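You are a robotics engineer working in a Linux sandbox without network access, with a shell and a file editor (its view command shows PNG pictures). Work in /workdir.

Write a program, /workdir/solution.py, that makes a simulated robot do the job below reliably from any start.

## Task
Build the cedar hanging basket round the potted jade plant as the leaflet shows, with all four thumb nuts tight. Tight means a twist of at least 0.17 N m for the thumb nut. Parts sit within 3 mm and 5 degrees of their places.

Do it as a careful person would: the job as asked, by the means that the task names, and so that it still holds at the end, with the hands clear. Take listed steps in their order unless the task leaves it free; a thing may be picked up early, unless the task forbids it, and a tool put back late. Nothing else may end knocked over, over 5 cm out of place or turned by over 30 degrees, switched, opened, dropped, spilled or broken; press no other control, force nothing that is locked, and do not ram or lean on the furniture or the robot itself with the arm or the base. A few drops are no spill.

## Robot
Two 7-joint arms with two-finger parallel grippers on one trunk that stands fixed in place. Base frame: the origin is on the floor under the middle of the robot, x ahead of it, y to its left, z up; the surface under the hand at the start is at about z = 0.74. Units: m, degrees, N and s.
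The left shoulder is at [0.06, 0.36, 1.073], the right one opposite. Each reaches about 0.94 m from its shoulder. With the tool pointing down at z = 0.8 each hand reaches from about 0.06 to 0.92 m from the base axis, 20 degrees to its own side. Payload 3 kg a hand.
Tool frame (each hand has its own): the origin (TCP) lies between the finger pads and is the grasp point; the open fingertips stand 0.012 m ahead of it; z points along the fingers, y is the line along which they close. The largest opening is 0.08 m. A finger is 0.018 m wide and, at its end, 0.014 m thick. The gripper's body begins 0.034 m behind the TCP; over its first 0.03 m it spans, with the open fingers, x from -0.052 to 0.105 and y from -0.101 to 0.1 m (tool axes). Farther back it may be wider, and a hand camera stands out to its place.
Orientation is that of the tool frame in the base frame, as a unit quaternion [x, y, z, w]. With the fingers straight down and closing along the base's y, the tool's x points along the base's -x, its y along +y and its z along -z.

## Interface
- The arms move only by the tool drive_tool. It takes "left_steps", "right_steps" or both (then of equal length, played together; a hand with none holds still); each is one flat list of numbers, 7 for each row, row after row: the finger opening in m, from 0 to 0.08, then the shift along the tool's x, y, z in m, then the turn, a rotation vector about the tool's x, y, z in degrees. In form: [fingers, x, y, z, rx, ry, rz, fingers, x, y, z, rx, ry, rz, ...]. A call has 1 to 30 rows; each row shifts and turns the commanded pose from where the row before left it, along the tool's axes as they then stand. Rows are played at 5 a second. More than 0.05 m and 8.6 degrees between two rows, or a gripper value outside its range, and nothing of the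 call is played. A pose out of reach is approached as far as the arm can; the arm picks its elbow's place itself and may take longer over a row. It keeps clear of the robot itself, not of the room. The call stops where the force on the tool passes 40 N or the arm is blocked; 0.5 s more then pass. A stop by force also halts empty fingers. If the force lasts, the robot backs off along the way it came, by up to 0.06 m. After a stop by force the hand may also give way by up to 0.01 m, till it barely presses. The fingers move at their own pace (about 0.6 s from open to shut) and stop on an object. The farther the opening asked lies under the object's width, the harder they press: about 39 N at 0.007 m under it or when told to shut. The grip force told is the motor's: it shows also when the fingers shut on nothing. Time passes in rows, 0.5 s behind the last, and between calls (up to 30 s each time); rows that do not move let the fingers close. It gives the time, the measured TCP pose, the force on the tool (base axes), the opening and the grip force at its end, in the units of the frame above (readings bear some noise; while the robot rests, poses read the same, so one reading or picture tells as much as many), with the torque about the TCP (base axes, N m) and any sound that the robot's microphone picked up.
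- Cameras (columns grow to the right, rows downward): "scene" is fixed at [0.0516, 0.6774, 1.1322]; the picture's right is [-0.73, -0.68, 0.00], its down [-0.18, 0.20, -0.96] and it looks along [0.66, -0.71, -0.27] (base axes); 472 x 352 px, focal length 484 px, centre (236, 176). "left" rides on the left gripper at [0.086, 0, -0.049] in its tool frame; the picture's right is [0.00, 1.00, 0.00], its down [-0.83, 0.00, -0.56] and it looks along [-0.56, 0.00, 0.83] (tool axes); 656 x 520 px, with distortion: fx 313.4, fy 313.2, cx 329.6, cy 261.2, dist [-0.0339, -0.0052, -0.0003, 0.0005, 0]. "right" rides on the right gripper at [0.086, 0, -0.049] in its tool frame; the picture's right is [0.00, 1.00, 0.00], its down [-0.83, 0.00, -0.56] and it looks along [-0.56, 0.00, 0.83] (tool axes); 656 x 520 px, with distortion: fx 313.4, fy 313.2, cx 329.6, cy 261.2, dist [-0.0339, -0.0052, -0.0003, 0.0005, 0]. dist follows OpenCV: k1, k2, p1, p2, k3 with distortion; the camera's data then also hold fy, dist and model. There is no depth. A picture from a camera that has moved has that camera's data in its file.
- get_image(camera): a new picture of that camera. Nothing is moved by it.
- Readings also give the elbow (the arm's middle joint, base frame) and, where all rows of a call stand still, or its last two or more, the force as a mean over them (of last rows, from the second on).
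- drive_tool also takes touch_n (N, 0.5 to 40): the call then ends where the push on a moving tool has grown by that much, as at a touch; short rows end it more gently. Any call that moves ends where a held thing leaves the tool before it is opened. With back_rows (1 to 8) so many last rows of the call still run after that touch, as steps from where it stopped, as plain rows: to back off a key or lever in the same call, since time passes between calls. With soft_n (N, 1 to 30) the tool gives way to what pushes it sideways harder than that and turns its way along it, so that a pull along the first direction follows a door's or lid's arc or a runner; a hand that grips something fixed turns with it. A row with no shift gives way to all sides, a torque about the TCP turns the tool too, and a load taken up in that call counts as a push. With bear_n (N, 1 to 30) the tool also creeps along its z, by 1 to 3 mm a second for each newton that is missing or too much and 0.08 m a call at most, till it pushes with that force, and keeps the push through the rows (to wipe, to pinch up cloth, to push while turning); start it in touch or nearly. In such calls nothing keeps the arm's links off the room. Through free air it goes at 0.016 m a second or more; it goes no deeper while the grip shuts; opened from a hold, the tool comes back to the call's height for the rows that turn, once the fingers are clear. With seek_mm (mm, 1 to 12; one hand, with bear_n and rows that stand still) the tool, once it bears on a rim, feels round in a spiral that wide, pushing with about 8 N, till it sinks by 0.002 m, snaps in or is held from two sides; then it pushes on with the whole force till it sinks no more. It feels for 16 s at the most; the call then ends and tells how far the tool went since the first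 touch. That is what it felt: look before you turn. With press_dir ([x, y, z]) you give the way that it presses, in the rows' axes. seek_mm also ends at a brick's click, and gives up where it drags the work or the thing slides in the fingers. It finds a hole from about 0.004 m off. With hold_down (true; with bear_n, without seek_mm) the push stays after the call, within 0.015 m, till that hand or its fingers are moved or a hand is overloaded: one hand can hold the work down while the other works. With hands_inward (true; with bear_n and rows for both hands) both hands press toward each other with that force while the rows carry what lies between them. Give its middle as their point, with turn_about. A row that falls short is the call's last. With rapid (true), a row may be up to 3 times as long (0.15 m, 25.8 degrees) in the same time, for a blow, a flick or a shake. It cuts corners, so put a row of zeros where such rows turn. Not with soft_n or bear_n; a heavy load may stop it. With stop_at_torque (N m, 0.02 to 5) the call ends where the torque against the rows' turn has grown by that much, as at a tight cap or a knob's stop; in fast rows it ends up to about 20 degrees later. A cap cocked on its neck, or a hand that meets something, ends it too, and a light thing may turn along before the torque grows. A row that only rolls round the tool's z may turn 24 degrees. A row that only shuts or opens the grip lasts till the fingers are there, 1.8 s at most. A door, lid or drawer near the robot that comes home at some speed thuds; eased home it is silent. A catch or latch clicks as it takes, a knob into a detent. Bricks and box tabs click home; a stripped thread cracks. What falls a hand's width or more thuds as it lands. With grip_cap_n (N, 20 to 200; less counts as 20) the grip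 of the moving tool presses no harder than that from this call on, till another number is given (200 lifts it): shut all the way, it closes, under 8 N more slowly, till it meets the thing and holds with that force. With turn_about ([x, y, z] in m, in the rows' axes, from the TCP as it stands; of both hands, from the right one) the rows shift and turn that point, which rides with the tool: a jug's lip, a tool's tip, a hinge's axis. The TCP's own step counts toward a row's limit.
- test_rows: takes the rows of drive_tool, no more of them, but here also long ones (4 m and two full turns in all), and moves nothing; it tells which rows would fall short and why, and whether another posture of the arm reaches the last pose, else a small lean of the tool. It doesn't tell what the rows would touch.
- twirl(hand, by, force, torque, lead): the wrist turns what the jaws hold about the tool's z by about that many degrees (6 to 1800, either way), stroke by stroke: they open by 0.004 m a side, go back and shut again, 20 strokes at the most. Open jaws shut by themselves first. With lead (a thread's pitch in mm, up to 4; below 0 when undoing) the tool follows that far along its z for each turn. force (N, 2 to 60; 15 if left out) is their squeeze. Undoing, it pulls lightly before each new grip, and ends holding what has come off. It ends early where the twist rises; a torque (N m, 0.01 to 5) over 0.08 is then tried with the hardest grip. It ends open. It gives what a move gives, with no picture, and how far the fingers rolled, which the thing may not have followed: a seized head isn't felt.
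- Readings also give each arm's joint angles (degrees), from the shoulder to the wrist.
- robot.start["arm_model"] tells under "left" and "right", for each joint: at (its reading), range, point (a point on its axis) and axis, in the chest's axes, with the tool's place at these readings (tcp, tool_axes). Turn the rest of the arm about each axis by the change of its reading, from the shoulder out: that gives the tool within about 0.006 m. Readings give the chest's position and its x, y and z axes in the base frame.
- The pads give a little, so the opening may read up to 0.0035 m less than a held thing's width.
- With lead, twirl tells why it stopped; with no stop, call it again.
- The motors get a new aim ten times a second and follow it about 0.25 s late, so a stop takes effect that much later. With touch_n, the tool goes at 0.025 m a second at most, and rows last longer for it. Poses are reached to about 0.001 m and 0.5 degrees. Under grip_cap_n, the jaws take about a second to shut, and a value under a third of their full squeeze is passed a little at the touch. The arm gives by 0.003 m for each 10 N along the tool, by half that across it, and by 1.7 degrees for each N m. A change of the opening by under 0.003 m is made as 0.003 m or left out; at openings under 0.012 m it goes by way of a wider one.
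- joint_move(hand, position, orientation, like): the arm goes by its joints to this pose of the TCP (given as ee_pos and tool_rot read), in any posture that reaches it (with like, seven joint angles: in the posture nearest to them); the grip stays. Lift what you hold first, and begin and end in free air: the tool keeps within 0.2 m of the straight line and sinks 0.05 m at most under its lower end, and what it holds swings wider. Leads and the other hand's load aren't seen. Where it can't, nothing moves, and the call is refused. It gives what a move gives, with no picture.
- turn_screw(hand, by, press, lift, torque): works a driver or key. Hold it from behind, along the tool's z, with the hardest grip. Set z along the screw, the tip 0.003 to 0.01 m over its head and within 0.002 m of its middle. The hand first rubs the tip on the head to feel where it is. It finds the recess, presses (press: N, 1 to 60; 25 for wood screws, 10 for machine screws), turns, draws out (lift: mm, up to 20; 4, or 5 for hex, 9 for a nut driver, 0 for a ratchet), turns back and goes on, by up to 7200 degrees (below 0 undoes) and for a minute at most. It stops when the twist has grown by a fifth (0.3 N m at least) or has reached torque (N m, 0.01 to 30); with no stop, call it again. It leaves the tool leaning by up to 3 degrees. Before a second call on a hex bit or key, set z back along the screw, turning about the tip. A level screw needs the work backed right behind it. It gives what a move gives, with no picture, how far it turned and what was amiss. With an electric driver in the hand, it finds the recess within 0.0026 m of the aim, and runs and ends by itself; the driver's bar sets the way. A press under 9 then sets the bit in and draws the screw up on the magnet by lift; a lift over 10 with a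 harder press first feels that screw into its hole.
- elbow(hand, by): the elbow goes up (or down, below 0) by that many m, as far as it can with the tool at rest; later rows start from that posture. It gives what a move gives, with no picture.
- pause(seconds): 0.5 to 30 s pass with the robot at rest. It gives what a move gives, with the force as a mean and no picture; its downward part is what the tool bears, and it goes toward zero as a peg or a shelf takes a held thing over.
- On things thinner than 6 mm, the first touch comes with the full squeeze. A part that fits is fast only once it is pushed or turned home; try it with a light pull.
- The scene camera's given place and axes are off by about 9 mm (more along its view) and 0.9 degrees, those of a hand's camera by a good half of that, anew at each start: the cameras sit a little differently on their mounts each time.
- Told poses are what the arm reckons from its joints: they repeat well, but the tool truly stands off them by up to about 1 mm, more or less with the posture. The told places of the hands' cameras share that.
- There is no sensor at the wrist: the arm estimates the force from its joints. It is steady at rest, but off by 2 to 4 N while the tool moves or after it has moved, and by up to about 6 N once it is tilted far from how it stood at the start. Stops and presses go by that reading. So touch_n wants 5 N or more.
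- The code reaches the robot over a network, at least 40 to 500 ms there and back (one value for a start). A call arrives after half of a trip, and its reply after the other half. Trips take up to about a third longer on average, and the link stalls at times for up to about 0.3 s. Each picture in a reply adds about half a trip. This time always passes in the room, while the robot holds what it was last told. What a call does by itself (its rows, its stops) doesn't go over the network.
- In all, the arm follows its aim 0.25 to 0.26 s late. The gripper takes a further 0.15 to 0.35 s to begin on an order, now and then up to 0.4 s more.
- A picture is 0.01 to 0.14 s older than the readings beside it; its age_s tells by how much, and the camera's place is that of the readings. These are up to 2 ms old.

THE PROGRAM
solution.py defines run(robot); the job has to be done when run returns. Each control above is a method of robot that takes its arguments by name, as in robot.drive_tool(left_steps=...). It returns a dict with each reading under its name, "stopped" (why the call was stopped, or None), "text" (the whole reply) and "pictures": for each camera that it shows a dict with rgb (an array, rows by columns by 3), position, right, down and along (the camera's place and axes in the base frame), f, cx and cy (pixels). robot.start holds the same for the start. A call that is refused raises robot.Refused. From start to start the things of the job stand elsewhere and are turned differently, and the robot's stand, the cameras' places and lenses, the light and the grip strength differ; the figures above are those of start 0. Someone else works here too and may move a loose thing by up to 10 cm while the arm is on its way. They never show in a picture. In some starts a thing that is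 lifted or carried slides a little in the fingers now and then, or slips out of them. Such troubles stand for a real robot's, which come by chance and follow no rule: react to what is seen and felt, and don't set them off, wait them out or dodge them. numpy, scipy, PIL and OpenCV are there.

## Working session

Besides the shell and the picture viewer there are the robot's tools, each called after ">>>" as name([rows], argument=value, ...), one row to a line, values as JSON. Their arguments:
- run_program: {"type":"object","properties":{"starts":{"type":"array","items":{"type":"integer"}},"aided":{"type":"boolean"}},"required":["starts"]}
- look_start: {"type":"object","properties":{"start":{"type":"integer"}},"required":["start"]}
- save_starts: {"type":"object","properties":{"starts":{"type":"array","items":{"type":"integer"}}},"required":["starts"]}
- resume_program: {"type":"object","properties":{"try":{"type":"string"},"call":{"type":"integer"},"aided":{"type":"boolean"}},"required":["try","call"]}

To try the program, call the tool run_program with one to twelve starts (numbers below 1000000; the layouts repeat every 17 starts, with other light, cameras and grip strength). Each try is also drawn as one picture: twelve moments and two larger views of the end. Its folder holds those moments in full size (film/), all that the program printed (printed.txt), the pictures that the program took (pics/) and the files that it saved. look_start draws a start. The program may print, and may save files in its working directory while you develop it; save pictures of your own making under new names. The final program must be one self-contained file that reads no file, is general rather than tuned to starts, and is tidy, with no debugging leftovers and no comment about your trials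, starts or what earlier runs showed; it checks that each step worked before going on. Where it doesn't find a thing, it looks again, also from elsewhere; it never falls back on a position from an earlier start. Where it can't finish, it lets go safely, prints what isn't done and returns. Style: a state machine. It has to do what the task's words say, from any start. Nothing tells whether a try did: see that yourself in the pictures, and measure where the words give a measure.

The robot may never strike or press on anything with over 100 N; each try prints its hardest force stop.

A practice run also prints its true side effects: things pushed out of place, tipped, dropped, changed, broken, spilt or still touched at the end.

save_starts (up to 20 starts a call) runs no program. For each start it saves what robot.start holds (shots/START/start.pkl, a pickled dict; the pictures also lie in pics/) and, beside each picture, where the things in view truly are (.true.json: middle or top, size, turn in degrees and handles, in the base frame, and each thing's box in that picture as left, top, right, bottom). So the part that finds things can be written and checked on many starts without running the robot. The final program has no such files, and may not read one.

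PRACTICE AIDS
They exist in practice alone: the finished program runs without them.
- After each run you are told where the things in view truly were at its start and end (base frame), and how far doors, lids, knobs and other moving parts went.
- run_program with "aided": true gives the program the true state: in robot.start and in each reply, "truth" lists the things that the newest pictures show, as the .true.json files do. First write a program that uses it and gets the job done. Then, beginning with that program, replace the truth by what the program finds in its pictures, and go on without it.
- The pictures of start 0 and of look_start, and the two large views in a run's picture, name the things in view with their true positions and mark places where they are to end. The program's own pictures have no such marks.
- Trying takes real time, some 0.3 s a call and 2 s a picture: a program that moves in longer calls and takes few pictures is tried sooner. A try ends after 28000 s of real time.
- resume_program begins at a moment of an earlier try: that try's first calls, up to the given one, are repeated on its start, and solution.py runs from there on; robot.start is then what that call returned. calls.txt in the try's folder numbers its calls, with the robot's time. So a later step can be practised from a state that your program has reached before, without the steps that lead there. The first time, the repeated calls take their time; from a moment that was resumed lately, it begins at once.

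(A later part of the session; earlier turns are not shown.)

```bash
cd /workdir; cat src/10_core.py src/12_shapes.py src/15_view.py
```

```text
from collections import namedtuple
from enum import Enum
from itertools import product

import cv2
import numpy as np
from scipy import ndimage
from scipy.optimize import least_squares
from scipy.spatial.transform import Rotation

HANDS = ("left", "right")
UP = np.array([0.0, 0.0, 1.0])
DOWN = np.diag([-1.0, 1.0, -1.0])     # tool axes: fingers down, camera on the robot's side
OPEN = 0.08


# ---------------------------------------------------------------- poses

def spin(axis, degrees):
    """Rotation matrix about the x, y or z axis."""
    c, s = np.cos(np.radians(degrees)), np.sin(np.radians(degrees))
    i, j = {"x": (1, 2), "y": (2, 0), "z": (0, 1)}[axis]
    R = np.eye(3)
    R[i, i], R[i, j], R[j, i], R[j, j] = c, -s, s, c
    return R


def rotation(vector):
    return cv2.Rodrigues(np.asarray(vector, float).reshape(3, 1))[0]


def rotvec(R):
    return Rotation.from_matrix(R).as_rotvec()


def wrap(degrees, period=360.0):
    return (degrees + period / 2) % period - period / 2


def bearing(v):
    return float(np.degrees(np.arctan2(v[1], v[0])))


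def heading(degrees):
    return spin("z", degrees)[:, 0]


def unit(v):
    return v / np.maximum(np.linalg.norm(v, axis=-1, keepdims=True), 1e-12)


def cross(a, b):
    return np.array([a[1] * b[2] - a[2] * b[1], a[2] * b[0] - a[0] * b[2], a[0] * b[1] - a[1] * b[0]])


def at_height(p, z):
    return np.array([p[0], p[1], z])


def tool_axes(yaw, pitch=0.0, roll=0.0):
    """Fingers down, the camera on the side opposite to `yaw`; a positive pitch raises the camera."""
    return spin("z", yaw) @ spin("x", roll) @ spin("y", pitch) @ DOWN


class Pose:
    """A rigid frame: origin p and axes R."""

    def __init__(self, p, R=None):
        self.p = np.array(p, float)
        self.R = np.eye(3) if R is None else np.array(R, float)

    def __matmul__(self, other):
        return Pose(self.p + self.R @ other.p, self.R @ other.R)

    def __call__(self, points):
        return np.asarray(points) @ self.R.T + self.p

    def inverse(self):
        return Pose(-self.R.T @ self.p, self.R.T)

    def shifted(self, shift):
        return Pose(self.p + shift, self.R)

    def raised(self, dz):
        return self.shifted(dz * UP)

    def nudged(self, twist):
        """Shifted and turned about its own origin, both along the outer axes."""
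        return Pose(self.p + twist[:3], rotation(twist[3:]) @ self.R)

    def twist_to(self, other):
        return np.r_[other.p - self.p, rotvec(other.R @ self.R.T)]

    def gap(self, other):
        twist = self.twist_to(other)
        return np.linalg.norm(twist[:3]), np.degrees(np.linalg.norm(twist[3:]))

    @property
    def yaw(self):
        return bearing(self.R[:, 0])

    @property
    def tilt(self):
        return float(np.degrees(np.arccos(np.clip(self.R[2, 2], -1, 1))))


def flat_pose(x, y, z, yaw):
    return Pose([x, y, z], spin("z", yaw))


# ---------------------------------------------------------------- the things of the job

SLAT_SIDE = 0.02
ROD_OFFSET = 0.08                     # the rods stand at plus or minus this, both ways, from the floor's middle
ROD_TOP = 0.107
BOARD_TOP = 0.012
RAIL_TOP = 0.032
STACK_TOP = RAIL_TOP + 3 * SLAT_SIDE
EYE_THICKNESS = 0.003
NUT_HEIGHT = 0.016
CORNERS = ROD_OFFSET * np.array([[1.0, 1, 0], [-1, 1, 0], [-1, -1, 0], [1, -1, 0]])

# For each material: the map in which it stands out, and by how much at least (grey levels; below 0 if darker).
CONTRASTS = {"wood": ("warm", 14), "brass": ("gold", 18), "pot": ("lush", 6), "steel": ("blue", 22),
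             "iron": ("red", -10), "hole": ("red", -22), "soil": ("lush", -6)}


def box_surface(low, high, spacing=0.005):
    lines = [np.linspace(a, b, max(2, int(np.ceil((b - a) / spacing)) + 1)) for a, b in zip(low, high)]
    points = np.stack(np.meshgrid(*lines, indexing="ij"), -1).reshape(-1, 3)
    return points[((points == np.array(low)) | (points == np.array(high))).any(1)]


def circle(axis, count):
    """Unit vectors all round an axis."""
    first = unit(np.cross(axis, np.eye(3)[np.argmin(np.abs(axis))]))
    angles = np.linspace(0, 2 * np.pi, count, endpoint=False)[:, None]
    return np.cos(angles) * first + np.sin(angles) * np.cross(axis, first)


def middles(length, spacing):
    count = max(2, int(round(length / spacing)))
    return (np.arange(count)[:, None] + 0.5) / count


class Block:
    """A box along the axes of its thing."""

    def __init__(self, material, middle, size):
        self.material, self.middle, self.half = material, np.array(middle, float), np.array(size, float) / 2
        points, along, faces = [], [], []
        for i, a, b in np.ndindex(3, 2, 2):
            normals = np.eye(3)[[(i + 1) % 3, (i + 2) % 3]] * [[2 * a - 1], [2 * b - 1]]
            steps = (2 * middles(2 * self.half[i], 0.007) - 1) * np.eye(3)[i]
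            points.append(self.middle + (normals.sum(0) + steps) * self.half)
            along += [np.eye(3)[i]] * len(steps)
            faces += [normals] * len(steps)
        self.points, self.along, self.faces = np.vstack(points), np.array(along), np.array(faces)

    def surface(self):
        return box_surface(self.middle - self.half, self.middle + self.half, 0.007)

    def outline(self, eye):
        """Points on the outline as seen from `eye`, the way it runs there, and the way outward."""
        facing = np.einsum("nfi,ni->nf", self.faces, eye - self.points) > 0
        edge = facing[:, 0] != facing[:, 1]
        return self.points[edge], self.along[edge], self.faces[edge].sum(1)

    def depth(self, eye, rays):
        ends = (self.middle - eye + self.half * [[[-1]], [[1]]]) / rays
        enter, leave = ends.min(0).max(1), ends.max(0).min(1)
        return np.where((enter < leave) & (enter > 0), enter, np.inf)


class Bar:
    """A cylinder or cone from a to b."""

    def __init__(self, material, a, b, radius, end_radius=None):
        self.material, self.a, self.b, self.radius = material, np.array(a, float), np.array(b, float), radius
        self.length = np.linalg.norm(self.b - self.a)
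        self.axis = (self.b - self.a) / self.length
        self.flare = 0.0 if end_radius is None else (end_radius - radius) / self.length
        self.round = circle(self.axis, int(np.clip(radius / 0.0005, 8, 48)))

    def skin(self, along, outward):
        return self.a + along * self.axis + (self.radius + self.flare * along) * outward

    def surface(self):
        along = np.linspace(0, self.length, int(self.length / 0.007) + 2)
        lids = [self.a + end * self.axis + share * (self.radius + self.flare * end) * self.round[::3]
                for end in (0, self.length) for share in np.arange(0, self.radius - 0.004, 0.008) / self.radius]
        return np.vstack([self.skin(s, self.round) for s in along] + lids)

    def outline(self, eye):
        height = (eye - self.a) @ self.axis
        across = eye - self.a - height * self.axis
        limit = self.radius + self.flare * height
        parts = [(np.empty((0, 3)),) * 3]
        if abs(limit) < np.linalg.norm(across):
            cosine = limit / np.linalg.norm(across)
            along = middles(self.length, min(0.007, self.length / 5)) * self.length
            for sine in np.sqrt(1 - cosine ** 2) * np.array([-1, 1]):
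                outward = cosine * unit(across) + sine * np.cross(self.axis, unit(across)) + 0 * along
                parts.append((self.skin(along, outward), self.axis + self.flare * outward, outward))
        if self.radius > 0.0025:
            for end, way in ((0.0, -1), (self.length, 1)):
                outward = self.round[(self.round @ across > limit) != (way * (height - end) > 0)]
                parts.append((self.skin(end, outward), np.cross(self.axis, outward), outward + way * self.axis))
        return [np.vstack(column) for column in zip(*parts)]

    def depth(self, eye, rays):
        offset = eye - self.a
        start, rate = offset @ self.axis, rays @ self.axis + 1e-12
        near, far = np.sort((np.array([[0], [self.length]]) - start) / rate, 0)
        radius = self.radius + self.flare * start
        a = 1 - rate ** 2 * (1 + self.flare ** 2)
        b = rays @ offset - rate * (start + self.flare * radius)
        c = offset @ offset - start ** 2 - radius ** 2
        best = np.full(len(rays), np.inf)
        entry = (-b - np.sqrt(np.maximum(b * b - a * c, 0))) / np.where(np.abs(a) < 1e-9, 1e-9, a) + 1e-5
        for t in (np.clip(entry, near, far), near):
            best = np.where((a * t * t + 2 * b * t + c < 0) & (t > 0), t, best)
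        return best


class Hole:
    """The mouth of a bore in a flat face."""
    material = "hole"

    def __init__(self, middle, normal, radius):
        self.middle, self.normal, self.radius = np.array(middle, float), np.array(normal, float), radius
        self.round = circle(self.normal, 16)

    def shown(self, eye):
        return np.full(len(self.round), unit(eye - self.middle) @ self.normal > 0.2)

    def outline(self, eye):
        outward = self.round[self.shown(eye)]
        return self.middle + self.radius * outward, np.cross(self.normal, outward), outward


class Brim(Hole):
    """The inner edge of the pot's rim; its near part stands out against the soil."""
    material = "soil"

    def __init__(self, middle, radius):
        super().__init__(middle, UP, radius)
        self.round = circle(UP, 72)

    def shown(self, eye):
        return self.round @ unit(at_height(eye, 0)) > 0.85


def hoop(material, middle, axis, radius, thickness, count):
    points = np.array(middle) + radius * circle(np.array(axis, float), count)
    return [Bar(material, a, b, thickness / 2) for a, b in zip(points, np.roll(points, 1, 0))]


class Shape:
    """The form of a kind of thing, in its own frame."""

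    def __init__(self, name, solids, holes=()):
        self.name, self.solids = name, solids
        self.marks = [part for part in solids if part.material in CONTRASTS] + list(holes)
        self.cloud = np.vstack([part.surface() for part in solids])
        self.low, self.high = self.cloud.min(0), self.cloud.max(0)
        self.middle = (self.low + self.high) / 2
        self.radius = np.linalg.norm(self.cloud - self.middle, axis=1).max()
        self.tall = self.high[2] - self.low[2] > 0.05


def floor_shape():
    solids = [Block(material, (0, y, (low + high) / 2), (0.199, 0.024, high - low)) for y in np.linspace(-0.08, 0.08, 6)
              for material, low, high in (("shade", 0, BOARD_TOP - 0.0005), ("wood", BOARD_TOP - 0.0005, BOARD_TOP))]
    solids += [Block("wood", (x, 0, RAIL_TOP - SLAT_SIDE / 2), (SLAT_SIDE, 0.2, SLAT_SIDE)) for x in (-0.08, 0.08)]
    solids += hoop("ring", (0, 0, BOARD_TOP + 0.004), UP, 0.045, 0.008, 10)
    for corner in CORNERS:
        solids += [Bar("shank", corner + RAIL_TOP * UP, corner + 0.093 * UP, 0.003),
                   Bar("steel", corner + 0.093 * UP, corner + 0.102 * UP, 0.0031),
                   Bar("steel", corner + 0.102 * UP, corner + ROD_TOP * UP, 0.0031, 0.0022)]
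    return Shape("floor", solids)


def hanger_shape():
    solids = [Bar("wood", 0.172 * UP, 0.208 * UP, 0.013)] + hoop("loop", 0.2245 * UP, (0, 1, 0), 0.0165, 0.004, 10)
    for corner in CORNERS:
        bends = [r * unit(corner) + z * UP for r, z in ((0.102, 0.003), (0.075, 0.003), (0.066, 0.05), (0.007, 0.172))]
        solids += [Bar("iron", corner, corner + EYE_THICKNESS * UP, 0.0105), Bar("tab", bends[0], bends[1], 0.003)]
        solids += [Bar("iron", a, b, 0.0018) for a, b in zip(bends[1:], bends[2:])]
    return Shape("hanger", solids)


FLOOR = floor_shape()
HANGER = hanger_shape()
SLAT = Shape("slat", [Block("wood", (0, 0, 0), (0.2, SLAT_SIDE, SLAT_SIDE))],
             [Hole((x, 0, z * SLAT_SIDE / 2), z * UP, 0.00375) for x in (-ROD_OFFSET, ROD_OFFSET) for z in (-1, 1)])
NUT = Shape("nut", [Bar("brass", -0.003 * UP, 0.0063 * UP, 0.0126), Bar("brass", 0.0063 * UP, 0.008 * UP, 0.0126, 0.0116),
                    Bar("brass", -0.008 * UP, -0.003 * UP, 0.0079)],
            [Hole(z * NUT_HEIGHT / 2 * UP, z * UP, 0.0032) for z in (-1, 1)])
PLANT = Shape("plant", [Bar("tub", 0 * UP, 0.0857 * UP, 0.0355, 0.046), Bar("pot", 0.0857 * UP, 0.0915 * UP, 0.0497),
                        Bar("trunk", 0.092 * UP, 0.14 * UP, 0.008)]
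              + [Block("leaves", (0, y, 0.125), (0.036, 0.032, 0.062)) for y in (-0.028, 0.028)], [Brim(0.0915 * UP, 0.0466)])
KIT = {FLOOR: 1, SLAT: 6, PLANT: 1, HANGER: 1, NUT: 4}


class Thing:
    """A part of the kit. It rides on its base: the floor once it is built in, an arm while it is held."""

    def __init__(self, shape, pose, base=None):
        self.shape, self.base = shape, base
        self.pose = pose

    @property
    def pose(self):
        return self.base.pose @ self.place if self.base else self.place

    @pose.setter
    def pose(self, pose):
        self.place = self.base.pose.inverse() @ pose if self.base else pose

    def rest_on(self, base):
        pose, self.base = self.pose, base
        self.pose = pose

    @property
    def loose(self):
        return self.base is None and self.shape is not FLOOR

    @property
    def middle(self):
        return self.pose(self.shape.middle)

    @property
    def cloud(self):
        return self.pose(self.shape.cloud)


# ---------------------------------------------------------------- cameras

BLENDS = {"red": (1, 0, 0), "blue": (0, 0, 1), "warm": (1, 0, -1), "gold": (0, 1, -1), "lush": (-1.3, 1, 0)}


def camera_axes(picture):
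    return Rotation.from_matrix(np.stack([picture["right"], picture["down"], picture["along"]], 1)).as_matrix()


class Lens:
    """What stays the same for a hand's camera: its mount in the tool frame and its colour cast."""

    def __init__(self, picture, tool):
        self.mount = tool.inverse() @ Pose(picture["position"], camera_axes(picture))
        self.told_axes = self.mount.R
        self.balance = np.ones(3, np.float32)

    def balance_on(self, views):
        """Takes the commonest colour, that of the table, for grey."""
        pixels = np.vstack([view.rgb[20:340:6, 20:-20:6].reshape(-1, 3) for view in views]) + 4.0
        tints = np.log(pixels / pixels[:, 1:2])
        tint = np.median(tints, 0)
        for _ in range(4):
            tint = np.median(tints[np.abs(tints - tint).max(1) < 0.06], 0)
        self.balance = np.exp(-tint).astype(np.float32)


class View:
    """A picture of a hand's camera, with projection and maps of the materials in it."""

    def __init__(self, picture, tool, opening, lens):
        self.rgb = np.asarray(picture["rgb"])
        self.lens, self.opening, self.told = lens, opening, tool
        self.axes = camera_axes(picture)
        self.focal = np.array([picture["f"], picture.get("fy", picture["f"])], float)
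        self.centre = np.array([picture["cx"], picture["cy"]], float) - 0.5
        self.dist = np.array(picture.get("dist", np.zeros(5)), float)
        self.size = np.array(self.rgb.shape[1::-1])
        self.maps, self.held = {}, []

    @property
    def tool(self):
        return Pose(self.told.p, self.axes @ self.lens.told_axes.T)

    @property
    def camera(self):
        return self.tool @ self.lens.mount

    def distort(self, x, y):
        k1, k2, p1, p2, k3 = self.dist
        r = x * x + y * y
        gain = 1 + r * (k1 + r * (k2 + r * k3))
        return x * gain + 2 * p1 * x * y + p2 * (r + 2 * x * x), y * gain + p1 * (r + 2 * y * y) + 2 * p2 * x * y

    def project(self, points):
        camera = self.camera
        q = (np.asarray(points) - camera.p) @ camera.R
        depth = np.maximum(q[..., 2], 1e-4)
        x, y = self.distort(np.clip(q[..., 0] / depth, -1.4, 1.4), np.clip(q[..., 1] / depth, -1.4, 1.4))
        return np.stack([x, y], -1) * self.focal + self.centre

    def rays(self, pixels):
        wanted = (np.asarray(pixels, float) - self.centre) / self.focal
        flat = wanted.copy()
        for _ in range(6):
            flat += wanted - np.stack(self.distort(flat[..., 0], flat[..., 1]), -1)
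        return np.concatenate([flat, np.ones_like(flat[..., :1])], -1) @ self.camera.R.T

    def on_plane(self, pixels, z):
        rays, eye = self.rays(pixels), self.camera.p
        return eye + rays * (z - eye[2]) / np.minimum(rays[..., 2:], -1e-6)

    def sample(self, name, pixels):
        """A map's values at pixel places (an array of rows by columns by 2); zero outside the picture."""
        pixels = np.asarray(pixels, np.float32)
        if not pixels.size:
            return pixels[..., 0]
        return cv2.remap(self.map(name), pixels[..., 0], pixels[..., 1], cv2.INTER_LINEAR)

    def at(self, name, points):
        return self.sample(name, self.project(points)[None])[0]

    def map(self, name):
        if name not in self.maps:
            self.maps[name] = np.ascontiguousarray(self.compute(name), np.float32)
        return self.maps[name]

    def compute(self, name):
        if name == "open":
            return self.unhidden()
        colour = self.rgb * self.lens.balance
        if name in BLENDS:
            return colour @ np.float32(BLENDS[name])
        red, green, blue = np.moveaxis(cv2.GaussianBlur(colour, (0, 0), 0.8) + 4, -1, 0)
        ruddy, yellow = np.log(red / green), np.log(green / blue)
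        if name == "wood":
            return (ruddy > 0.13) & (yellow > 0.03) & (yellow < 0.22 + 0.9 * ruddy) & (red > 30)
        if name == "brass":
            return (yellow > 0.3 + 0.9 * np.maximum(ruddy, 0)) & (ruddy > -0.12) & (red > 40)
        if name == "green":
            return (ruddy < -0.16) & (yellow > 0.08)
        grey = (np.abs(ruddy) < 0.09) & (np.abs(yellow - 0.01) < 0.11)
        level = np.median(green[grey & (self.map("open") > 0)]) if grey.mean() > 0.02 else 120.0
        if name == "table":
            return grey & (green > 0.5 * level) & (green < 1.45 * level)
        if name == "white":
            return (np.abs(ruddy) < 0.14) & (np.abs(yellow) < 0.25) & (green > min(1.3 * level, 225))
        if name == "wire":
            return np.clip(cv2.medianBlur(np.clip(red, 0, 255).astype(np.uint8), 21) / red - 1, 0, 0.6) * (ruddy < 0.15)
        raise ValueError(name)

    def unhidden(self):
        """One where the hand's own fingers and body are not in the way."""
        mask = np.zeros(self.rgb.shape[:2], np.uint8)
        mask[3:-3, 3:-3] = 1
        for low, high in finger_boxes(self.opening) + [((-0.02, -0.1, -0.045), (0.02, 0.1, -0.032))]:
            corners = self.tool(box_surface(np.array(low) - 0.001, np.array(high) + 0.001, 0.01))
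            cv2.fillConvexPoly(mask, cv2.convexHull(self.project(corners).astype(np.int32)), 0)
        return mask


def finger_boxes(opening):
    """Boxes (low and high corner, tool frame) round both fingers."""
    boxes = []
    for inner, outer, top, bottom, half in ((0.0, 0.0145, -0.006, 0.012, 0.009), (0.0, 0.02, -0.014, -0.006, 0.0095),
                                            (0.009, 0.027, -0.034, -0.014, 0.0105)):
        inner, outer = inner + opening / 2, outer + opening / 2
        boxes += [((-half, inner, top), (half, outer, bottom)), ((-half, -outer, top), (half, -inner, bottom))]
    return boxes
```

```bash
cd /workdir; cat src/16_fit.py src/18_find.py
```

```text
# ---------------------------------------------------------------- fitting shapes to pictures

# How far a pose may give in a fit: m along and degrees about the base's axes.
ON_TABLE = (0.01, 0.01, 0, 0, 0, 6.0)
STANDING = (0.01, 0.01, 0.001, 0, 0, 6.0)
KNOWN = (0.003, 0.003, 0.001, 0, 0, 1.5)
SEATED = (0.002, 0.002, 0.002, 2.0, 2.0, 2.0)
ANYHOW = (0.01, 0.01, 0.01, 8.0, 8.0, 8.0)


def first_hits(eye, rays, things):
    """For each ray (of unit length) the depth and the material of the first thing that it meets."""
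    depth, material = np.full(len(rays), np.inf), np.full(len(rays), "", "U8")
    for thing in things:
        offset = thing.middle - eye
        near = np.flatnonzero(offset @ offset - (rays @ offset) ** 2 < thing.shape.radius ** 2)
        if len(near):
            own_eye, own_rays = thing.pose.inverse()(eye), rays[near] @ thing.pose.R + 1e-12
            for part in thing.shape.solids:
                hit = part.depth(own_eye, own_rays)
                closer = hit < depth[near]
                depth[near[closer]], material[near[closer]] = hit[closer], part.material
    return depth, material


class Edges:
    """The outline of a thing where a view can show it, and how far off it the picture's own edges lie."""

    def __init__(self, thing, view, scene, reach, material, pivot):
        eye, pose = view.camera.p, thing.pose
        parts = [part for part in thing.shape.marks if material in (None, part.material)]
        outlines = [part.outline(pose.inverse()(eye)) for part in parts]
        points, along, outward = (np.vstack(column) @ pose.R.T for column in zip(*outlines))
        points = points + pose.p
        material = np.repeat([part.material for part in parts], [len(outline[0]) for outline in outlines])
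        pixels = view.project(points)
        slopes = (view.project(points + 1e-4 * np.eye(3)[:, None]) - pixels) / 1e-4
        normals = unit(np.einsum("ni,inj->nj", along, slopes))[:, ::-1] * [1, -1]
        normals *= np.where(np.einsum("ni,inj,nj->n", outward, slopes, normals) < 0, -1, 1)[:, None]
        distance = np.linalg.norm(points - eye, axis=1)
        light = np.where(np.isin(material, ("wood", "brass")), view.sample("red", (pixels - 2.5 * normals)[None])[0] / 110, 1)
        keep = np.flatnonzero((view.sample("open", pixels[None])[0] > 0.99) & (light > 0.28))
        beside = pixels[keep] + np.where(np.isin(material[keep], ("hole", "soil")), 0, 2.0)[:, None] * normals[keep]
        depth, behind = first_hits(eye, unit(view.rays(beside)), [thing] + view.held + [t for t in scene if t is not thing])
        keep = keep[(depth > distance[keep] - 0.002) & (behind != material[keep])]
        self.material, self.pixels, self.normals = material[keep], pixels[keep], normals[keep]
        self.scale = view.focal[0] / distance[keep]
        slope = np.einsum("inj,nj->ni", slopes[:, keep], self.normals)
        self.jacobian = np.hstack([slope, np.cross(points[keep] - pivot, slope)])
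        self.shift = np.full(len(keep), np.nan)
        for name in np.unique(self.material):
            rows = self.material == name
            spans, (chart, least) = np.clip(reach * self.scale[rows], 2.0, 30.0), CONTRASTS[name]
            least = least * np.clip(light[keep][rows], 0.45, 1)[:, None]
            self.shift[rows] = strongest_step(view, chart, least, self.pixels[rows], self.normals[rows], spans)


def strongest_step(view, name, least, pixels, normals, spans):
    """How far along each normal (pixels) a map steps down by at least `least`; NaN where it doesn't."""
    steps = np.arange(-np.ceil(spans.max()) - 2, np.ceil(spans.max()) + 2.1, 0.5)
    line = pixels[:, None] + steps[:, None] * normals[:, None]
    drop = ndimage.correlate1d(view.sample(name, line) / least, [0.25, 0.4, 0.35, 0, -0.35, -0.4, -0.25], 1)
    shown = ndimage.minimum_filter1d(view.sample("open", line), 7, 1) > 0.99
    peak = shown & (drop > 1) & (drop >= ndimage.maximum_filter1d(drop, 3, 1)) & (np.abs(steps) <= spans[:, None])
    worth = np.where(peak, drop * np.exp(-(steps / spans[:, None]) ** 2), 0)
    best = np.clip(worth.argmax(1), 1, len(steps) - 2)
    before, top, after = (drop[np.arange(len(best)), best + k] for k in (-1, 0, 1))
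    fine = 0.25 * (before - after) / np.minimum(before - 2 * top + after, -1e-6)
    return np.where(peak.any(1), steps[best] + fine, np.nan)


def fit(thing, views, scene=(), give=ON_TABLE, reaches=(0.006, 0.003, 0.0015), material=None, frame=None, riders=()):
    """Moves a thing's pose till its outline lies on the edges in the views; it gives along and about `frame`.

    Returns the share of the visible outline that found an edge, and the number of visible outline points.
    """
    frame = frame or Pose(thing.pose.p)
    give = np.kron(np.eye(2), frame.R) * np.r_[give[:3], np.radians(give[3:])]
    give[:3] += np.cross(give[3:].T, thing.pose.p - frame.p).T
    moved, share, count = np.zeros(6), 0.0, 0
    for reach in reaches:
        edges = [Edges(part, view, scene, reach, material, thing.pose.p) for view in views for part in (thing, *riders)]
        shift, scale = (np.concatenate([getattr(e, name) for e in edges] + [[]]) for name in ("shift", "scale"))
        found, count = np.isfinite(shift), len(shift)
        if found.sum() < 6:
            return 0.0, count
        jacobian = np.vstack([e.jacobian for e in edges])[found] @ give
        shift, scale = shift[found], scale[found]
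        step = np.zeros(6)
        for slack in np.geomspace(0.6, 0.15, 6):
            weight = 1 / (1 + ((jacobian @ step - shift) / np.maximum(0.6, slack * reach * scale)) ** 2)
            step = np.linalg.solve(jacobian.T * weight @ jacobian + np.eye(6), jacobian.T * weight @ shift - moved)
        thing.pose, moved = thing.pose.nudged(give @ step), moved + step
        share = np.sum(np.abs(jacobian @ step - shift) < np.maximum(1.2, 0.001 * scale)) / count
    return share, count


def best_views(thing, views, count=6):
    """The views that show most of a thing, and largest."""
    def worth(view):
        points = thing.pose(thing.shape.cloud[::max(1, len(thing.shape.cloud) // 60)])
        return view.at("open", points).mean() ** 2 / np.linalg.norm(view.camera.p - thing.middle)
    return [view for view in sorted(views, key=worth, reverse=True)[:count] if worth(view) > 0.1]


# ---------------------------------------------------------------- finding things in a set of views

CELL = 0.0025
NEAREST = 0.35                        # nothing is put down nearer to the robot than this
LEAFLET_LEAN = 0.45                   # the leaflet leans back by at least this much for each metre of height
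GRID = np.stack(np.meshgrid(np.arange(0.24, 1.06, CELL), np.arange(-0.72, 0.56, CELL), indexing="ij"), -1)


def stencil(shape, yaw, heights, growth=0.0):
    """A grid mask of what a shape fills between two heights, round its origin."""
    half = int((np.abs(shape.cloud[:, :2]).max() * 1.5 + growth) / CELL) + 2
    mask = np.zeros((2 * half + 1,) * 2, np.uint8)
    for part in shape.solids:
        points = part.surface() @ spin("z", yaw).T
        points = points[(points[:, 2] >= heights[0]) & (points[:, 2] <= heights[1])]
        if len(points):
            cv2.fillConvexPoly(mask, cv2.convexHull(np.rint(points[:, 1::-1] / CELL + half).astype(np.int32)), 1)
    return grown(mask, growth)


def grown(mask, by):
    size = 2 * int(round(abs(by) / CELL)) + 1
    operation = cv2.dilate if by > 0 else cv2.erode
    return operation(mask.astype(np.uint8), cv2.getStructuringElement(cv2.MORPH_ELLIPSE, (size, size))) > 0


def footprint(things, growth):
    mask = np.zeros(GRID.shape[:2], np.uint8)
    for thing in things:
        cells = np.rint((thing.cloud[:, :2] - GRID[0, 0]) / CELL).astype(np.int32)
        cv2.fillConvexPoly(mask, cv2.convexHull(cells[:, ::-1].copy()), 1)
    return grown(mask, growth)


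class Finder:
    """Lays the views over each other on level planes, and finds the things where they agree."""

    def __init__(self, views, level):
        self.views, self.level = views, level

    def counts(self, height, *names):
        """For each cell of a plane, how many views show each of these materials there."""
        points = np.dstack([GRID[::2, ::2], np.full(GRID[::2, ::2].shape[:2], self.level + height)])
        fine = np.indices(GRID.shape[:2], np.float32)[::-1] / 2
        sums = np.zeros((len(names),) + GRID.shape[:2], np.float32)
        for view in self.views:
            near = np.linalg.norm(points - view.camera.p, axis=2, keepdims=True) < 0.62
            coarse = np.dstack([view.project(points), near]).astype(np.float32)
            pixels = cv2.remap(coarse, *fine, cv2.INTER_LINEAR, borderMode=cv2.BORDER_REPLICATE)
            shown = view.sample("open", pixels) * pixels[..., 2]
            sums += [shown * view.sample(name, pixels) for name in names]
        return sums

    def evidence(self, height, name):
        """Near one where views see the material and none sees the table."""
        hits, misses = self.counts(height, name, "table")
        return hits / (hits + 3 * misses + 0.7)

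    def candidates(self, layers, shape, yaws, least, apart, count):
        """Level poses at which the shape's slices, each given as (map, heights), fit best."""
        best, best_yaw = np.full(GRID.shape[:2], -1.0, np.float32), np.zeros(GRID.shape[:2])
        for yaw in yaws:
            score = 0
            for values, heights in layers:
                inside = stencil(shape, yaw, heights)
                border = grown(inside, 0.0075) & ~grown(inside, 0.0025)
                kernel = inside / inside.sum() - 0.6 * border / border.sum()
                score = score + cv2.filter2D(values, -1, kernel.astype(np.float32)) / len(layers)
            best_yaw[score > best] = yaw
            best = np.maximum(best, score)
        poses = []
        while len(poses) < count and best.max() > least:
            cell = np.unravel_index(best.argmax(), best.shape)
            poses.append(flat_pose(*GRID[cell], self.level - shape.low[2], best_yaw[cell]))
            best[np.linalg.norm(GRID - GRID[cell], axis=2) < apart] = -1
        return poses

    def tried(self, shape, pose, scene, give=ON_TABLE):
        """A thing fitted from this pose on, and how well it fits."""
        thing = Thing(shape, pose)
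        share, count = fit(thing, best_views(thing, self.views), scene, give, (0.008, 0.004, 0.002))
        return (share if count > 20 else 0.0), thing

    def best(self, shape, poses, scene, least):
        share, thing = max([self.tried(shape, pose, scene) for pose in poses] + [(0.0, None)], key=lambda pair: pair[0])
        return thing if share > least else None

    def floor(self, scene):
        layers = [(self.evidence(RAIL_TOP - 0.002, "wood"), (0.02, RAIL_TOP)), (self.evidence(0.008, "wood"), (0, 0.02))]
        poses = self.candidates(layers, FLOOR, np.arange(0, 180, 4.0), 0.15, 0.04, 3)
        return self.best(FLOOR, [pose @ flat_pose(0, 0, 0, yaw) for pose in poses for yaw in (0, 90)], scene, 0.5)

    def plant(self, scene, wanted):
        layers = [(self.evidence(z, "green"), (z - 0.012, z + 0.012)) for z in (0.025, 0.055)]
        plant = self.best(PLANT, self.candidates(layers, PLANT, [0.0], 0.15, 0.04, 4), scene, 0.5)
        if plant:
            offsets = GRID - plant.pose.p[:2]
            weight = sum(self.evidence(z, "green") ** 4 for z in (0.115, 0.13, 0.145))
            weight *= np.linalg.norm(offsets, axis=2) < 0.06
            spread = (weight * (offsets[..., 0] + 1j * offsets[..., 1]) ** 2).sum()
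            plant.pose = Pose(plant.pose.p, spin("z", np.degrees(np.angle(spread)) / 2 - 90))
        return [plant] if plant else []

    def hanger(self, scene, wanted):
        layers = []
        for z in (0.002, 0.025, 0.05):
            hits, seen = self.counts(z, "wire", "open")
            layers.append((hits / (seen + 1.5), (z - 0.006, z + 0.006)))
        hanger = self.best(HANGER, self.candidates(layers, HANGER, np.arange(0, 90, 2.0), 0.01, 0.02, 5), scene, 0.45)
        if hanger:
            turned = [hanger.pose @ flat_pose(0, 0, 0, yaw) for yaw in (0, 90)]
            loop = np.array([part.a for part in HANGER.solids if part.material == "loop"])
            hanger.pose = max(turned, key=lambda pose: sum(view.at("wire", pose(loop)).sum() for view in self.views))
        return [hanger] if hanger else []

    def several(self, shape, layers, yaws, scene, wanted):
        found = []
        for pose in self.candidates(layers, shape, yaws, 0.2, 0.012, 8 * wanted):
            taken = footprint(scene + found, -0.003)
            if len(found) < wanted and (taken & footprint([Thing(shape, pose)], 0)).sum() < 30 * shape.radius / 0.1:
                thing = self.best(shape, [pose], scene + found, 0.55)
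                found += [thing] if thing else []
        return found

    def slats(self, scene, wanted):
        wood = self.evidence(SLAT_SIDE - 0.001, "wood") * ~footprint([t for t in scene if t.shape is FLOOR], 0.004)
        return self.several(SLAT, [(wood, (-1, 1))], np.arange(0, 180, 2.0), scene, wanted)

    def nuts(self, scene, wanted):
        return self.several(NUT, [(self.evidence(0.012, "brass"), (-1, 1))], [0.0], scene, wanted)

    def confirms(self, thing, scene, give):
        share, fitted = self.tried(thing.shape, thing.pose, [other for other in scene if other is not thing], give)
        if share > 0.5:
            thing.pose = fitted.pose
        return share > 0.5

    def lies_flat(self, thing):
        return thing.pose.tilt < 1 and abs(thing.pose.p[2] + thing.shape.low[2] - self.level) < 0.003

    def kit(self, known):
        """All parts that the views show. Those known from before are first looked for where they were."""
        things = [thing for thing in known if not thing.loose or self.confirms(thing, known, ON_TABLE if self.lies_flat(thing) else ANYHOW)]
        floor = next((thing for thing in things if thing.shape is FLOOR), None)
        if floor is None or not self.confirms(floor, things, ON_TABLE):
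            found = self.floor([thing for thing in things if thing.loose])
            if found is None:
                return [thing for thing in things if thing.loose]
            if floor is None:
                things.append(found)
            else:
                floor.pose = flat_pose(*found.pose.p, floor.pose.yaw + wrap(found.pose.yaw - floor.pose.yaw, 180))
        for shape, search in ((PLANT, self.plant), (HANGER, self.hanger), (SLAT, self.slats), (NUT, self.nuts)):
            wanted = KIT[shape] - sum(thing.shape is shape for thing in things)
            things += search(things, wanted) if wanted else []
        return things

    def surroundings(self, things):
        """The cells of the table that are free for the job, and points on the walls of all that is not part of it."""
        table, white, seen = self.counts(0.0, "table", "white", "open")
        own = footprint(things, 0.008)
        leaflet = grown(grown(grown((white > 0.45 * seen + 0.2) & ~own, -0.0075), 0.0575), -0.05)
        other = grown(grown((table < 0.25 * seen + 0.3) & ~own & ~grown(leaflet, 0.03), -0.015), 0.015)
        for z in (0.1, 0.15, 0.2, 0.25):
            green, seen = self.counts(z, "green", "open")
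            leaves = (green > 0.75 * seen) & (seen > 2.5) & ~footprint([t for t in things if t.shape is PLANT], 0.05)
            other |= grown(grown(leaves, -0.005), 0.005)
        points = []
        for mask, lean in ((leaflet, LEAFLET_LEAN), (other, 0.0)):
            wall = GRID[::3, ::3][(mask & ~grown(mask, -0.0075) & (GRID[..., 0] > NEAREST))[::3, ::3]]
            points += [np.c_[wall + (lean * z, 0), np.full(len(wall), self.level + z)] for z in np.arange(0.005, 0.28, 0.01)]
        return ~leaflet & ~other & (GRID[..., 0] > NEAREST), np.vstack(points)
```

```bash
cd /workdir; cat src/20_arm.py src/22_room.py src/24_grips.py
```

```text
# ---------------------------------------------------------------- arms

class Trouble(Exception):
    """A step did not work; the state machine looks again and retries."""


Posture = namedtuple("Posture", "spare bend roll wrist")


class Chain:
    """Reach and wrist range of one arm, from the model that the robot tells; the other hand rests at `neighbour`."""

    def __init__(self, model, chest, neighbour):
        self.neighbour = neighbour
        points = chest(np.array(model["point"], float))
        axes = unit(np.array(model["axis"], float)) @ chest.R.T
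        tool = chest @ Pose(model["tcp"], np.array(model["tool_axes"], float).T)
        self.shoulder = points[1]
        self.upper = np.linalg.norm(points[3] - points[1])
        self.fore = np.linalg.norm(points[5] - points[3])
        self.kink = np.arccos(abs(axes[4] @ unit(points[5] - points[3])))
        wrist = tool.inverse()(points[5])
        self.length, self.crank = -wrist[2], np.linalg.norm(wrist[:2])
        self.sense = np.sign(axes[6] @ tool.R[:, 2])
        self.zero = model["at"][6] + self.sense * bearing(wrist)
        self.bend_range, self.roll_range = np.array(model["range"][5:], float)

    def posture(self, pose):
        """With the elbow up: the spare reach, the angles of the last two joints, and the wrist's frame."""
        z = pose.R[:, 2]
        flange = pose.p - self.length * z
        left = heading(bearing(flange - self.shoulder) + 90)
        outward = unit(cross(z, left))
        wrist = flange - self.crank * outward
        span = np.linalg.norm(wrist - self.shoulder)
        line = (wrist - self.shoulder) / span
        dip = np.arccos(min((span ** 2 + self.fore ** 2 - self.upper ** 2) / (2 * span * self.fore), 1)) + self.kink
        forearm = np.cos(dip) * line + np.sin(dip) * cross(left, line)
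        hinge = cross(outward, z)
        back = unit(forearm @ hinge * hinge - forearm)
        middle = self.roll_range.mean()
        return Posture(spare=min(self.upper + self.fore - span, span - 0.2),
                       bend=np.degrees(np.arctan2(forearm @ outward, forearm @ z)),
                       roll=middle + wrap(self.zero - self.sense * bearing(-outward @ pose.R) - middle),
                       wrist=Pose(wrist, np.stack([back, cross(hinge, back), hinge], 1)))

    def reaches(self, pose, spare=0.012, play=12.0):
        posture = self.posture(pose)
        return (posture.spare >= spare and posture.bend >= self.bend_range[0] + play
                and self.roll_range[0] + play <= posture.roll <= self.roll_range[1] - play
                and all(np.hypot(*(p - self.neighbour)[:2]) > 0.26 + spare for p in (pose.p, posture.wrist.p)))

    def within(self, pose, spare=0.008):
        """The pose itself, or drawn toward the shoulder if it lies too far out."""
        inward = at_height(self.shoulder - pose.p, 0)
        for _ in range(4 * (inward @ inward > 0.25)):
            lack = spare - self.posture(pose).spare
            if lack <= 0:
                break
            pose = pose.shifted((lack + 0.001) * unit(inward))
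        return pose

    def path(self, a, b, step=0.04, turn=8.0):
        """Poses from a to b: as straight as the reach allows, and turning the way round that the wrist allows."""
        swing = b.R @ a.R.T
        yaw = np.degrees(np.arctan2(swing[1, 0] - swing[0, 1], swing[0, 0] + swing[1, 1]))
        wanted = (wrap(bearing(b.p - self.shoulder) - bearing(a.p - self.shoulder))
                  - self.sense * (self.posture(b).roll - self.posture(a).roll))
        if a.gap(b)[1] > 20:
            yaw = wanted + wrap(yaw - wanted)
        lean = rotvec(spin("z", -yaw) @ swing)
        angle = np.hypot(yaw, np.degrees(np.linalg.norm(lean)))
        n = int(max(1, np.ceil(np.linalg.norm(b.p - a.p) / step), np.ceil(angle / turn)))
        way = [Pose(a.p + (b.p - a.p) * t, spin("z", yaw * t) @ rotation(lean * t) @ a.R) for t in np.arange(1, n) / n]
        poses = [a]
        for pose in [self.within(pose) for pose in way] + [b]:
            last, parts = poses[-1], int(np.linalg.norm(pose.p - poses[-1].p) / (step + 0.005)) + 1
            poses += [last.nudged(last.twist_to(pose) * (i + 1) / parts) for i in range(parts)]
        return poses[1:]


class Arm:
    """One arm: its readings, its commanded pose, its gripper and its camera."""

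    def __init__(self, robot, name):
        self.robot, self.name = robot, name
        self.side = 1.0 if name == "left" else -1.0
        start = robot.start
        chest = Pose(start["chest position"], np.array(start["chest axes"], float).T)
        self.parking = Pose([0.36, 0.46 * self.side, 1.15], DOWN)
        self.chain = Chain(start["arm_model"][name], chest, self.parking.p * (1, -1, 1))
        self.read(start)
        self.aim = self.pose
        self.opening = min(self.width, OPEN)
        self.lens = Lens(start["pictures"][name], self.pose)
        self.load = None

    def read(self, reply):
        own = self.name + "_"
        self.pose = Pose(reply[own + "ee_pos"], Rotation.from_quat(reply[own + "tool_rot"]).as_matrix())
        self.force = np.array(reply[own + "contact_force"], float)
        self.torque = np.array(reply[own + "torque"], float)
        self.width = reply[own + "grip_width"]
        self.elbow = np.array(reply[own + "elbow"], float)
        self.stopped = reply["stopped"]

    def play(self, script, **options):
        """Plays a row for each pose or new opening of the fingers. Returns False if the robot stopped on the way."""
        for first in range(0, len(script), 30):
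            rows, last = [], self.aim
            for entry in script[first:first + 30]:
                pose, self.opening = (entry, self.opening) if isinstance(entry, Pose) else (last, entry)
                step = last.inverse() @ pose
                shift, turn = np.round(step.p, 4), np.round(np.degrees(rotvec(step.R)), 2)
                rows += [self.opening, *shift, *turn]
                last = last @ Pose(shift, rotation(np.radians(turn)))
            self.read(self.robot.drive_tool(**{self.name + "_steps": [float(v) for v in rows]}, **options))
            self.aim = self.pose if self.stopped else last
            if self.stopped:
                return False
        return True

    def move(self, *goals, step=0.04, turn=8.0, rest=0, **options):
        """Moves straight from goal to goal, with a still row at each corner and `rest` of them at the end."""
        poses, last = [], self.aim
        for goal in goals:
            if last.gap(goal)[0] > 1e-4 or last.gap(goal)[1] > 0.02:
                poses += poses[-1:] + self.chain.path(last, goal, step, turn)
            last = goal
        return self.play(poses + [last] * rest, **options)

    def go(self, *goals, **options):
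        """Moves through free air and comes to rest."""
        if not self.move(*goals, rest=3, **options):
            raise Trouble("the %s hand was stopped: %s" % (self.name, self.stopped))
        self.aim = self.pose
        if self.pose.gap(goals[-1])[0] > 0.012:
            raise Trouble("the %s hand fell short" % self.name)

    def raise_elbow(self):
        """The elbow wanders sideways as the arm moves about; this sets it upright again."""
        shoulder = self.chain.shoulder
        if abs((self.elbow - shoulder) @ heading(bearing(self.chain.posture(self.pose).wrist.p - shoulder) + 90)) > 0.04:
            self.read(self.robot.elbow(hand=self.name, by=0.2))

    def jaws(self, opening):
        self.play([opening] * 2)

    def look(self):
        picture = self.robot.get_image(camera=self.name)["pictures"][self.name]
        view = View(picture, self.pose, self.width, self.lens)
        self.pose = view.tool
        return view


# ---------------------------------------------------------------- room for the hand

class Hull:
    """Boxes (low and high corner), or the upright cylinders in them, that want a margin of free room."""

    def __init__(self, boxes, margin, rounded=False):
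        low, high = np.moveaxis(np.array(boxes, float), 1, 0)
        self.middles, self.halves, self.rounded = (low + high) / 2, (high - low) / 2 + margin, rounded
        self.corners = (self.middles + self.halves * (2 * np.array(list(np.ndindex(2, 2, 2)))[:, None] - 1)).reshape(-1, 3)
        self.middle = (self.corners.min(0) + self.corners.max(0)) / 2
        self.radius = np.linalg.norm(self.corners - self.middle, axis=1).max()

    def gaps(self, points):
        offsets = np.abs(points[:, None] - self.middles)
        if self.rounded:
            offsets[..., 0] = offsets[..., 1] = np.hypot(offsets[..., 0], offsets[..., 1])
        return (offsets - self.halves).max(2).min(1)


# In the tool's frame: the gripper's body, the box and the camera on it, and the last two links.
PALM = Hull([((-0.021, -0.102, -0.075), (0.021, 0.102, -0.034)), ((-0.033, -0.102, -0.105), (0.033, 0.102, -0.075)),
             ((-0.053, -0.018, -0.079), (-0.02, 0.018, -0.045)), ((0.02, -0.012, -0.105), (0.05, 0.012, -0.083)),
             ((0.05, -0.012, -0.095), (0.075, 0.012, -0.07)), ((0.071, -0.016, -0.09), (0.113, 0.016, -0.059)),
             ((0.08, -0.016, -0.06), (0.103, 0.016, -0.05))], 0.003)
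FLANGE = Hull([((-0.044, -0.044, -0.265), (0.044, 0.044, -0.105)), ((-0.088, -0.088, -0.155), (0.088, 0.088, -0.113)),
               ((-0.056, -0.056, -0.265), (0.056, 0.056, -0.155))], 0.005, rounded=True)
# In the wrist's frame: x toward the elbow, z along the wrist's hinge to the arm's left.
WRIST = Hull([((-0.055, -0.055, -0.045), (0.055, 0.055, 0.13))], 0.01, rounded=True)
FOREARM = Hull([((0, -0.055, 0.03), (0.12, 0.055, 0.13)), ((0.12, -0.055, -0.055), (0.22, 0.055, 0.1)),
                ((0.22, -0.06, -0.06), (0.39, 0.06, 0.06))], 0.01)


def hand_hulls(tool, opening):
    """The frames and hulls of a hand at a tool pose."""
    return [(tool, Hull(finger_boxes(opening), 0.001)), (tool, PALM), (tool, FLANGE)]


def arm_hulls(arm, tool, opening):
    wrist = arm.chain.posture(tool).wrist
    return hand_hulls(tool, opening) + [(wrist, WRIST), (wrist, FOREARM)]


def thing_hull(shape, pose, margin=0.0):
    """A thing's box, with a margin at its sides."""
    return [(pose, Hull([(shape.low - (margin, margin, -0.004), shape.high + (margin, margin, 0))], 0.0))]


class Room:
    """The points of some things and of the fixed surroundings, above a table."""
    SIGHT = 0.03

    def __init__(self, things, fixed, level):
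        clouds = [thing.cloud for thing in things] + [fixed]
        self.things, self.level = things, level
        self.points = np.vstack(clouds)
        self.squares = (self.points ** 2).sum(1)
        self.owners = np.repeat(np.arange(len(clouds)), [len(cloud) for cloud in clouds])

    def gaps(self, hulls):
        """The gap from the hulls to each thing, then to the fixed surroundings, then to the table."""
        gaps = np.full(len(self.things) + 2, self.SIGHT)
        for frame, hull in hulls:
            middle = frame(hull.middle)
            near = self.squares - 2 * self.points @ middle + middle @ middle < (hull.radius + self.SIGHT) ** 2
            np.minimum.at(gaps, self.owners[near], hull.gaps((self.points[near] - frame.p) @ frame.R))
            gaps[-1] = min(gaps[-1], frame(hull.corners)[:, 2].min() - self.level)
        return gaps

    def clear(self, hulls, margin=0.0):
        gaps = self.gaps(hulls)
        return gaps[:-1].min() > margin and gaps[-1] > 0

    def in_the_way(self, hulls, margin=0.0):
        """The loose things that the hulls meet; None if they meet what can't be moved."""
        gaps = self.gaps(hulls)
        met = [thing for thing, gap in zip(self.things, gaps) if gap <= margin]
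        return met if gaps[-2] > margin and gaps[-1] > 0 and all(thing.loose for thing in met) else None


# ---------------------------------------------------------------- seats and ways to take hold

HOVER = 0.06                          # the hand looks from this far above a grip
NUT_PITCH = -10.0                     # the hand leans away from the hanger by this much at a nut
THREAD_LENGTH = 0.006                 # a nut drops onto its rod till it stands this far above its seat


def slat_seat(layer, side):
    turn = spin("z", 90 * (layer % 2))
    return Pose(turn @ (0, side * ROD_OFFSET, RAIL_TOP + (layer + 0.5) * SLAT_SIDE), turn)


# Where the parts belong in the floor's frame, in the leaflet's order.
SEATS = {SLAT: [slat_seat(layer, side) for layer in range(3) for side in (-1, 1)],
         PLANT: [Pose(BOARD_TOP * UP)],
         HANGER: [Pose(STACK_TOP * UP)],
         NUT: [Pose(corner + (STACK_TOP + EYE_THICKNESS + NUT_HEIGHT / 2) * UP) for corner in CORNERS]}


class Use(Enum):
    BUILD = "held so that it can be built in"
    CARRY = "held so that it can be put elsewhere"
    SLIDE = "gripped and slid over the table"
    RAKE = "drawn nearer by the fingertips behind it"


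# The tool's pose in the thing's frame, the opening on the way there, the width once shut, and a cost.
Grip = namedtuple("Grip", "use pose opening width cost")


def slat_grips():
    for yaw, pitch, along, opening in product((0, 180), (15, 0, 30), (0, 0.03, -0.03, 0.06, -0.06, -0.08), (0.032, 0.025)):
        use = Use.BUILD if pitch == 15 and along == 0 else Use.CARRY
        pose = Pose((along - 0.004) * heading(yaw) + 0.0065 * UP, tool_axes(yaw, pitch))
        yield Grip(use, pose, opening, SLAT_SIDE, 3 * abs(along) + abs(pitch - 15) / 150 - 10 * opening)
    for yaw, pitch, along in product((90, 270), (35, -30, 45), (0, 0.03, -0.03, 0.055, -0.055, 0.08, -0.08)):
        axes = tool_axes(yaw + 180 * (pitch < 0), pitch)
        edge = np.array([along, 0, SLAT_SIDE / 2]) - SLAT_SIDE / 2 * heading(yaw)
        pose = Pose(edge + axes @ (0.0115 * np.sign(pitch), 0, -0.004), axes)
        yield Grip(Use.RAKE, pose, float(np.clip(0.16 - 2 * abs(along), 0.0, 0.06)), None, 6 * abs(along))


def nut_grip(yaw, pitch=NUT_PITCH):
    use = Use.BUILD if pitch == NUT_PITCH else Use.CARRY
    return Grip(use, Pose(0.009 * UP, tool_axes(yaw, pitch)), 0.035, 0.0245, abs(pitch) / 100)


def nut_grips():
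    return [nut_grip(yaw, pitch) for yaw, pitch in product(range(0, 360, 20), (NUT_PITCH, 20))]


def plant_grips():
    for yaw, pitch in product((90, 270), (0, 12)):
        yield Grip(Use.BUILD, Pose(0.129 * UP, tool_axes(yaw, pitch)), 0.04, 0.0165, pitch / 50)


def hanger_grips():
    for yaw, pitch in product((0, 180), (0, 12, 24)):
        axes = tool_axes(yaw, pitch)
        yield Grip(Use.BUILD, Pose(0.2245 * UP - 0.009 * axes[:, 2], axes), 0.03, 0.0046, pitch / 100)
    for yaw, pitch in product(range(0, 360, 15), (50, 60)):
        yield Grip(Use.CARRY, Pose(0.195 * UP, tool_axes(yaw, pitch)), 0.06, 0.026, pitch / 100)


def bar_grips(bar):
    """Grips for sliding the basket by one of its rails or slats, given by its pose in the floor's frame."""
    for yaw, along, pitch in product((0, 180), (0, 0.03, 0.045, -0.045), (0, 15)):
        pose = bar @ Pose(along * heading(yaw) + 0.0105 * UP, tool_axes(yaw, pitch))
        yield Grip(Use.SLIDE, pose, 0.032, SLAT_SIDE, abs(along) + pitch / 100)


def fitting(shape, grips):
    """Those grips in which the hand clears the thing itself."""
    room = Room([], shape.cloud, shape.low[2])
    return [grip for grip in grips if room.clear(hand_hulls(grip.pose, grip.opening))]


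GRIPS = {shape: fitting(shape, grips()) for shape, grips in
         ((SLAT, slat_grips), (NUT, nut_grips), (PLANT, plant_grips), (HANGER, hanger_grips))}
RAILS = [flat_pose(side * ROD_OFFSET, 0, RAIL_TOP - SLAT_SIDE / 2, 90) for side in (-1, 1)]
```

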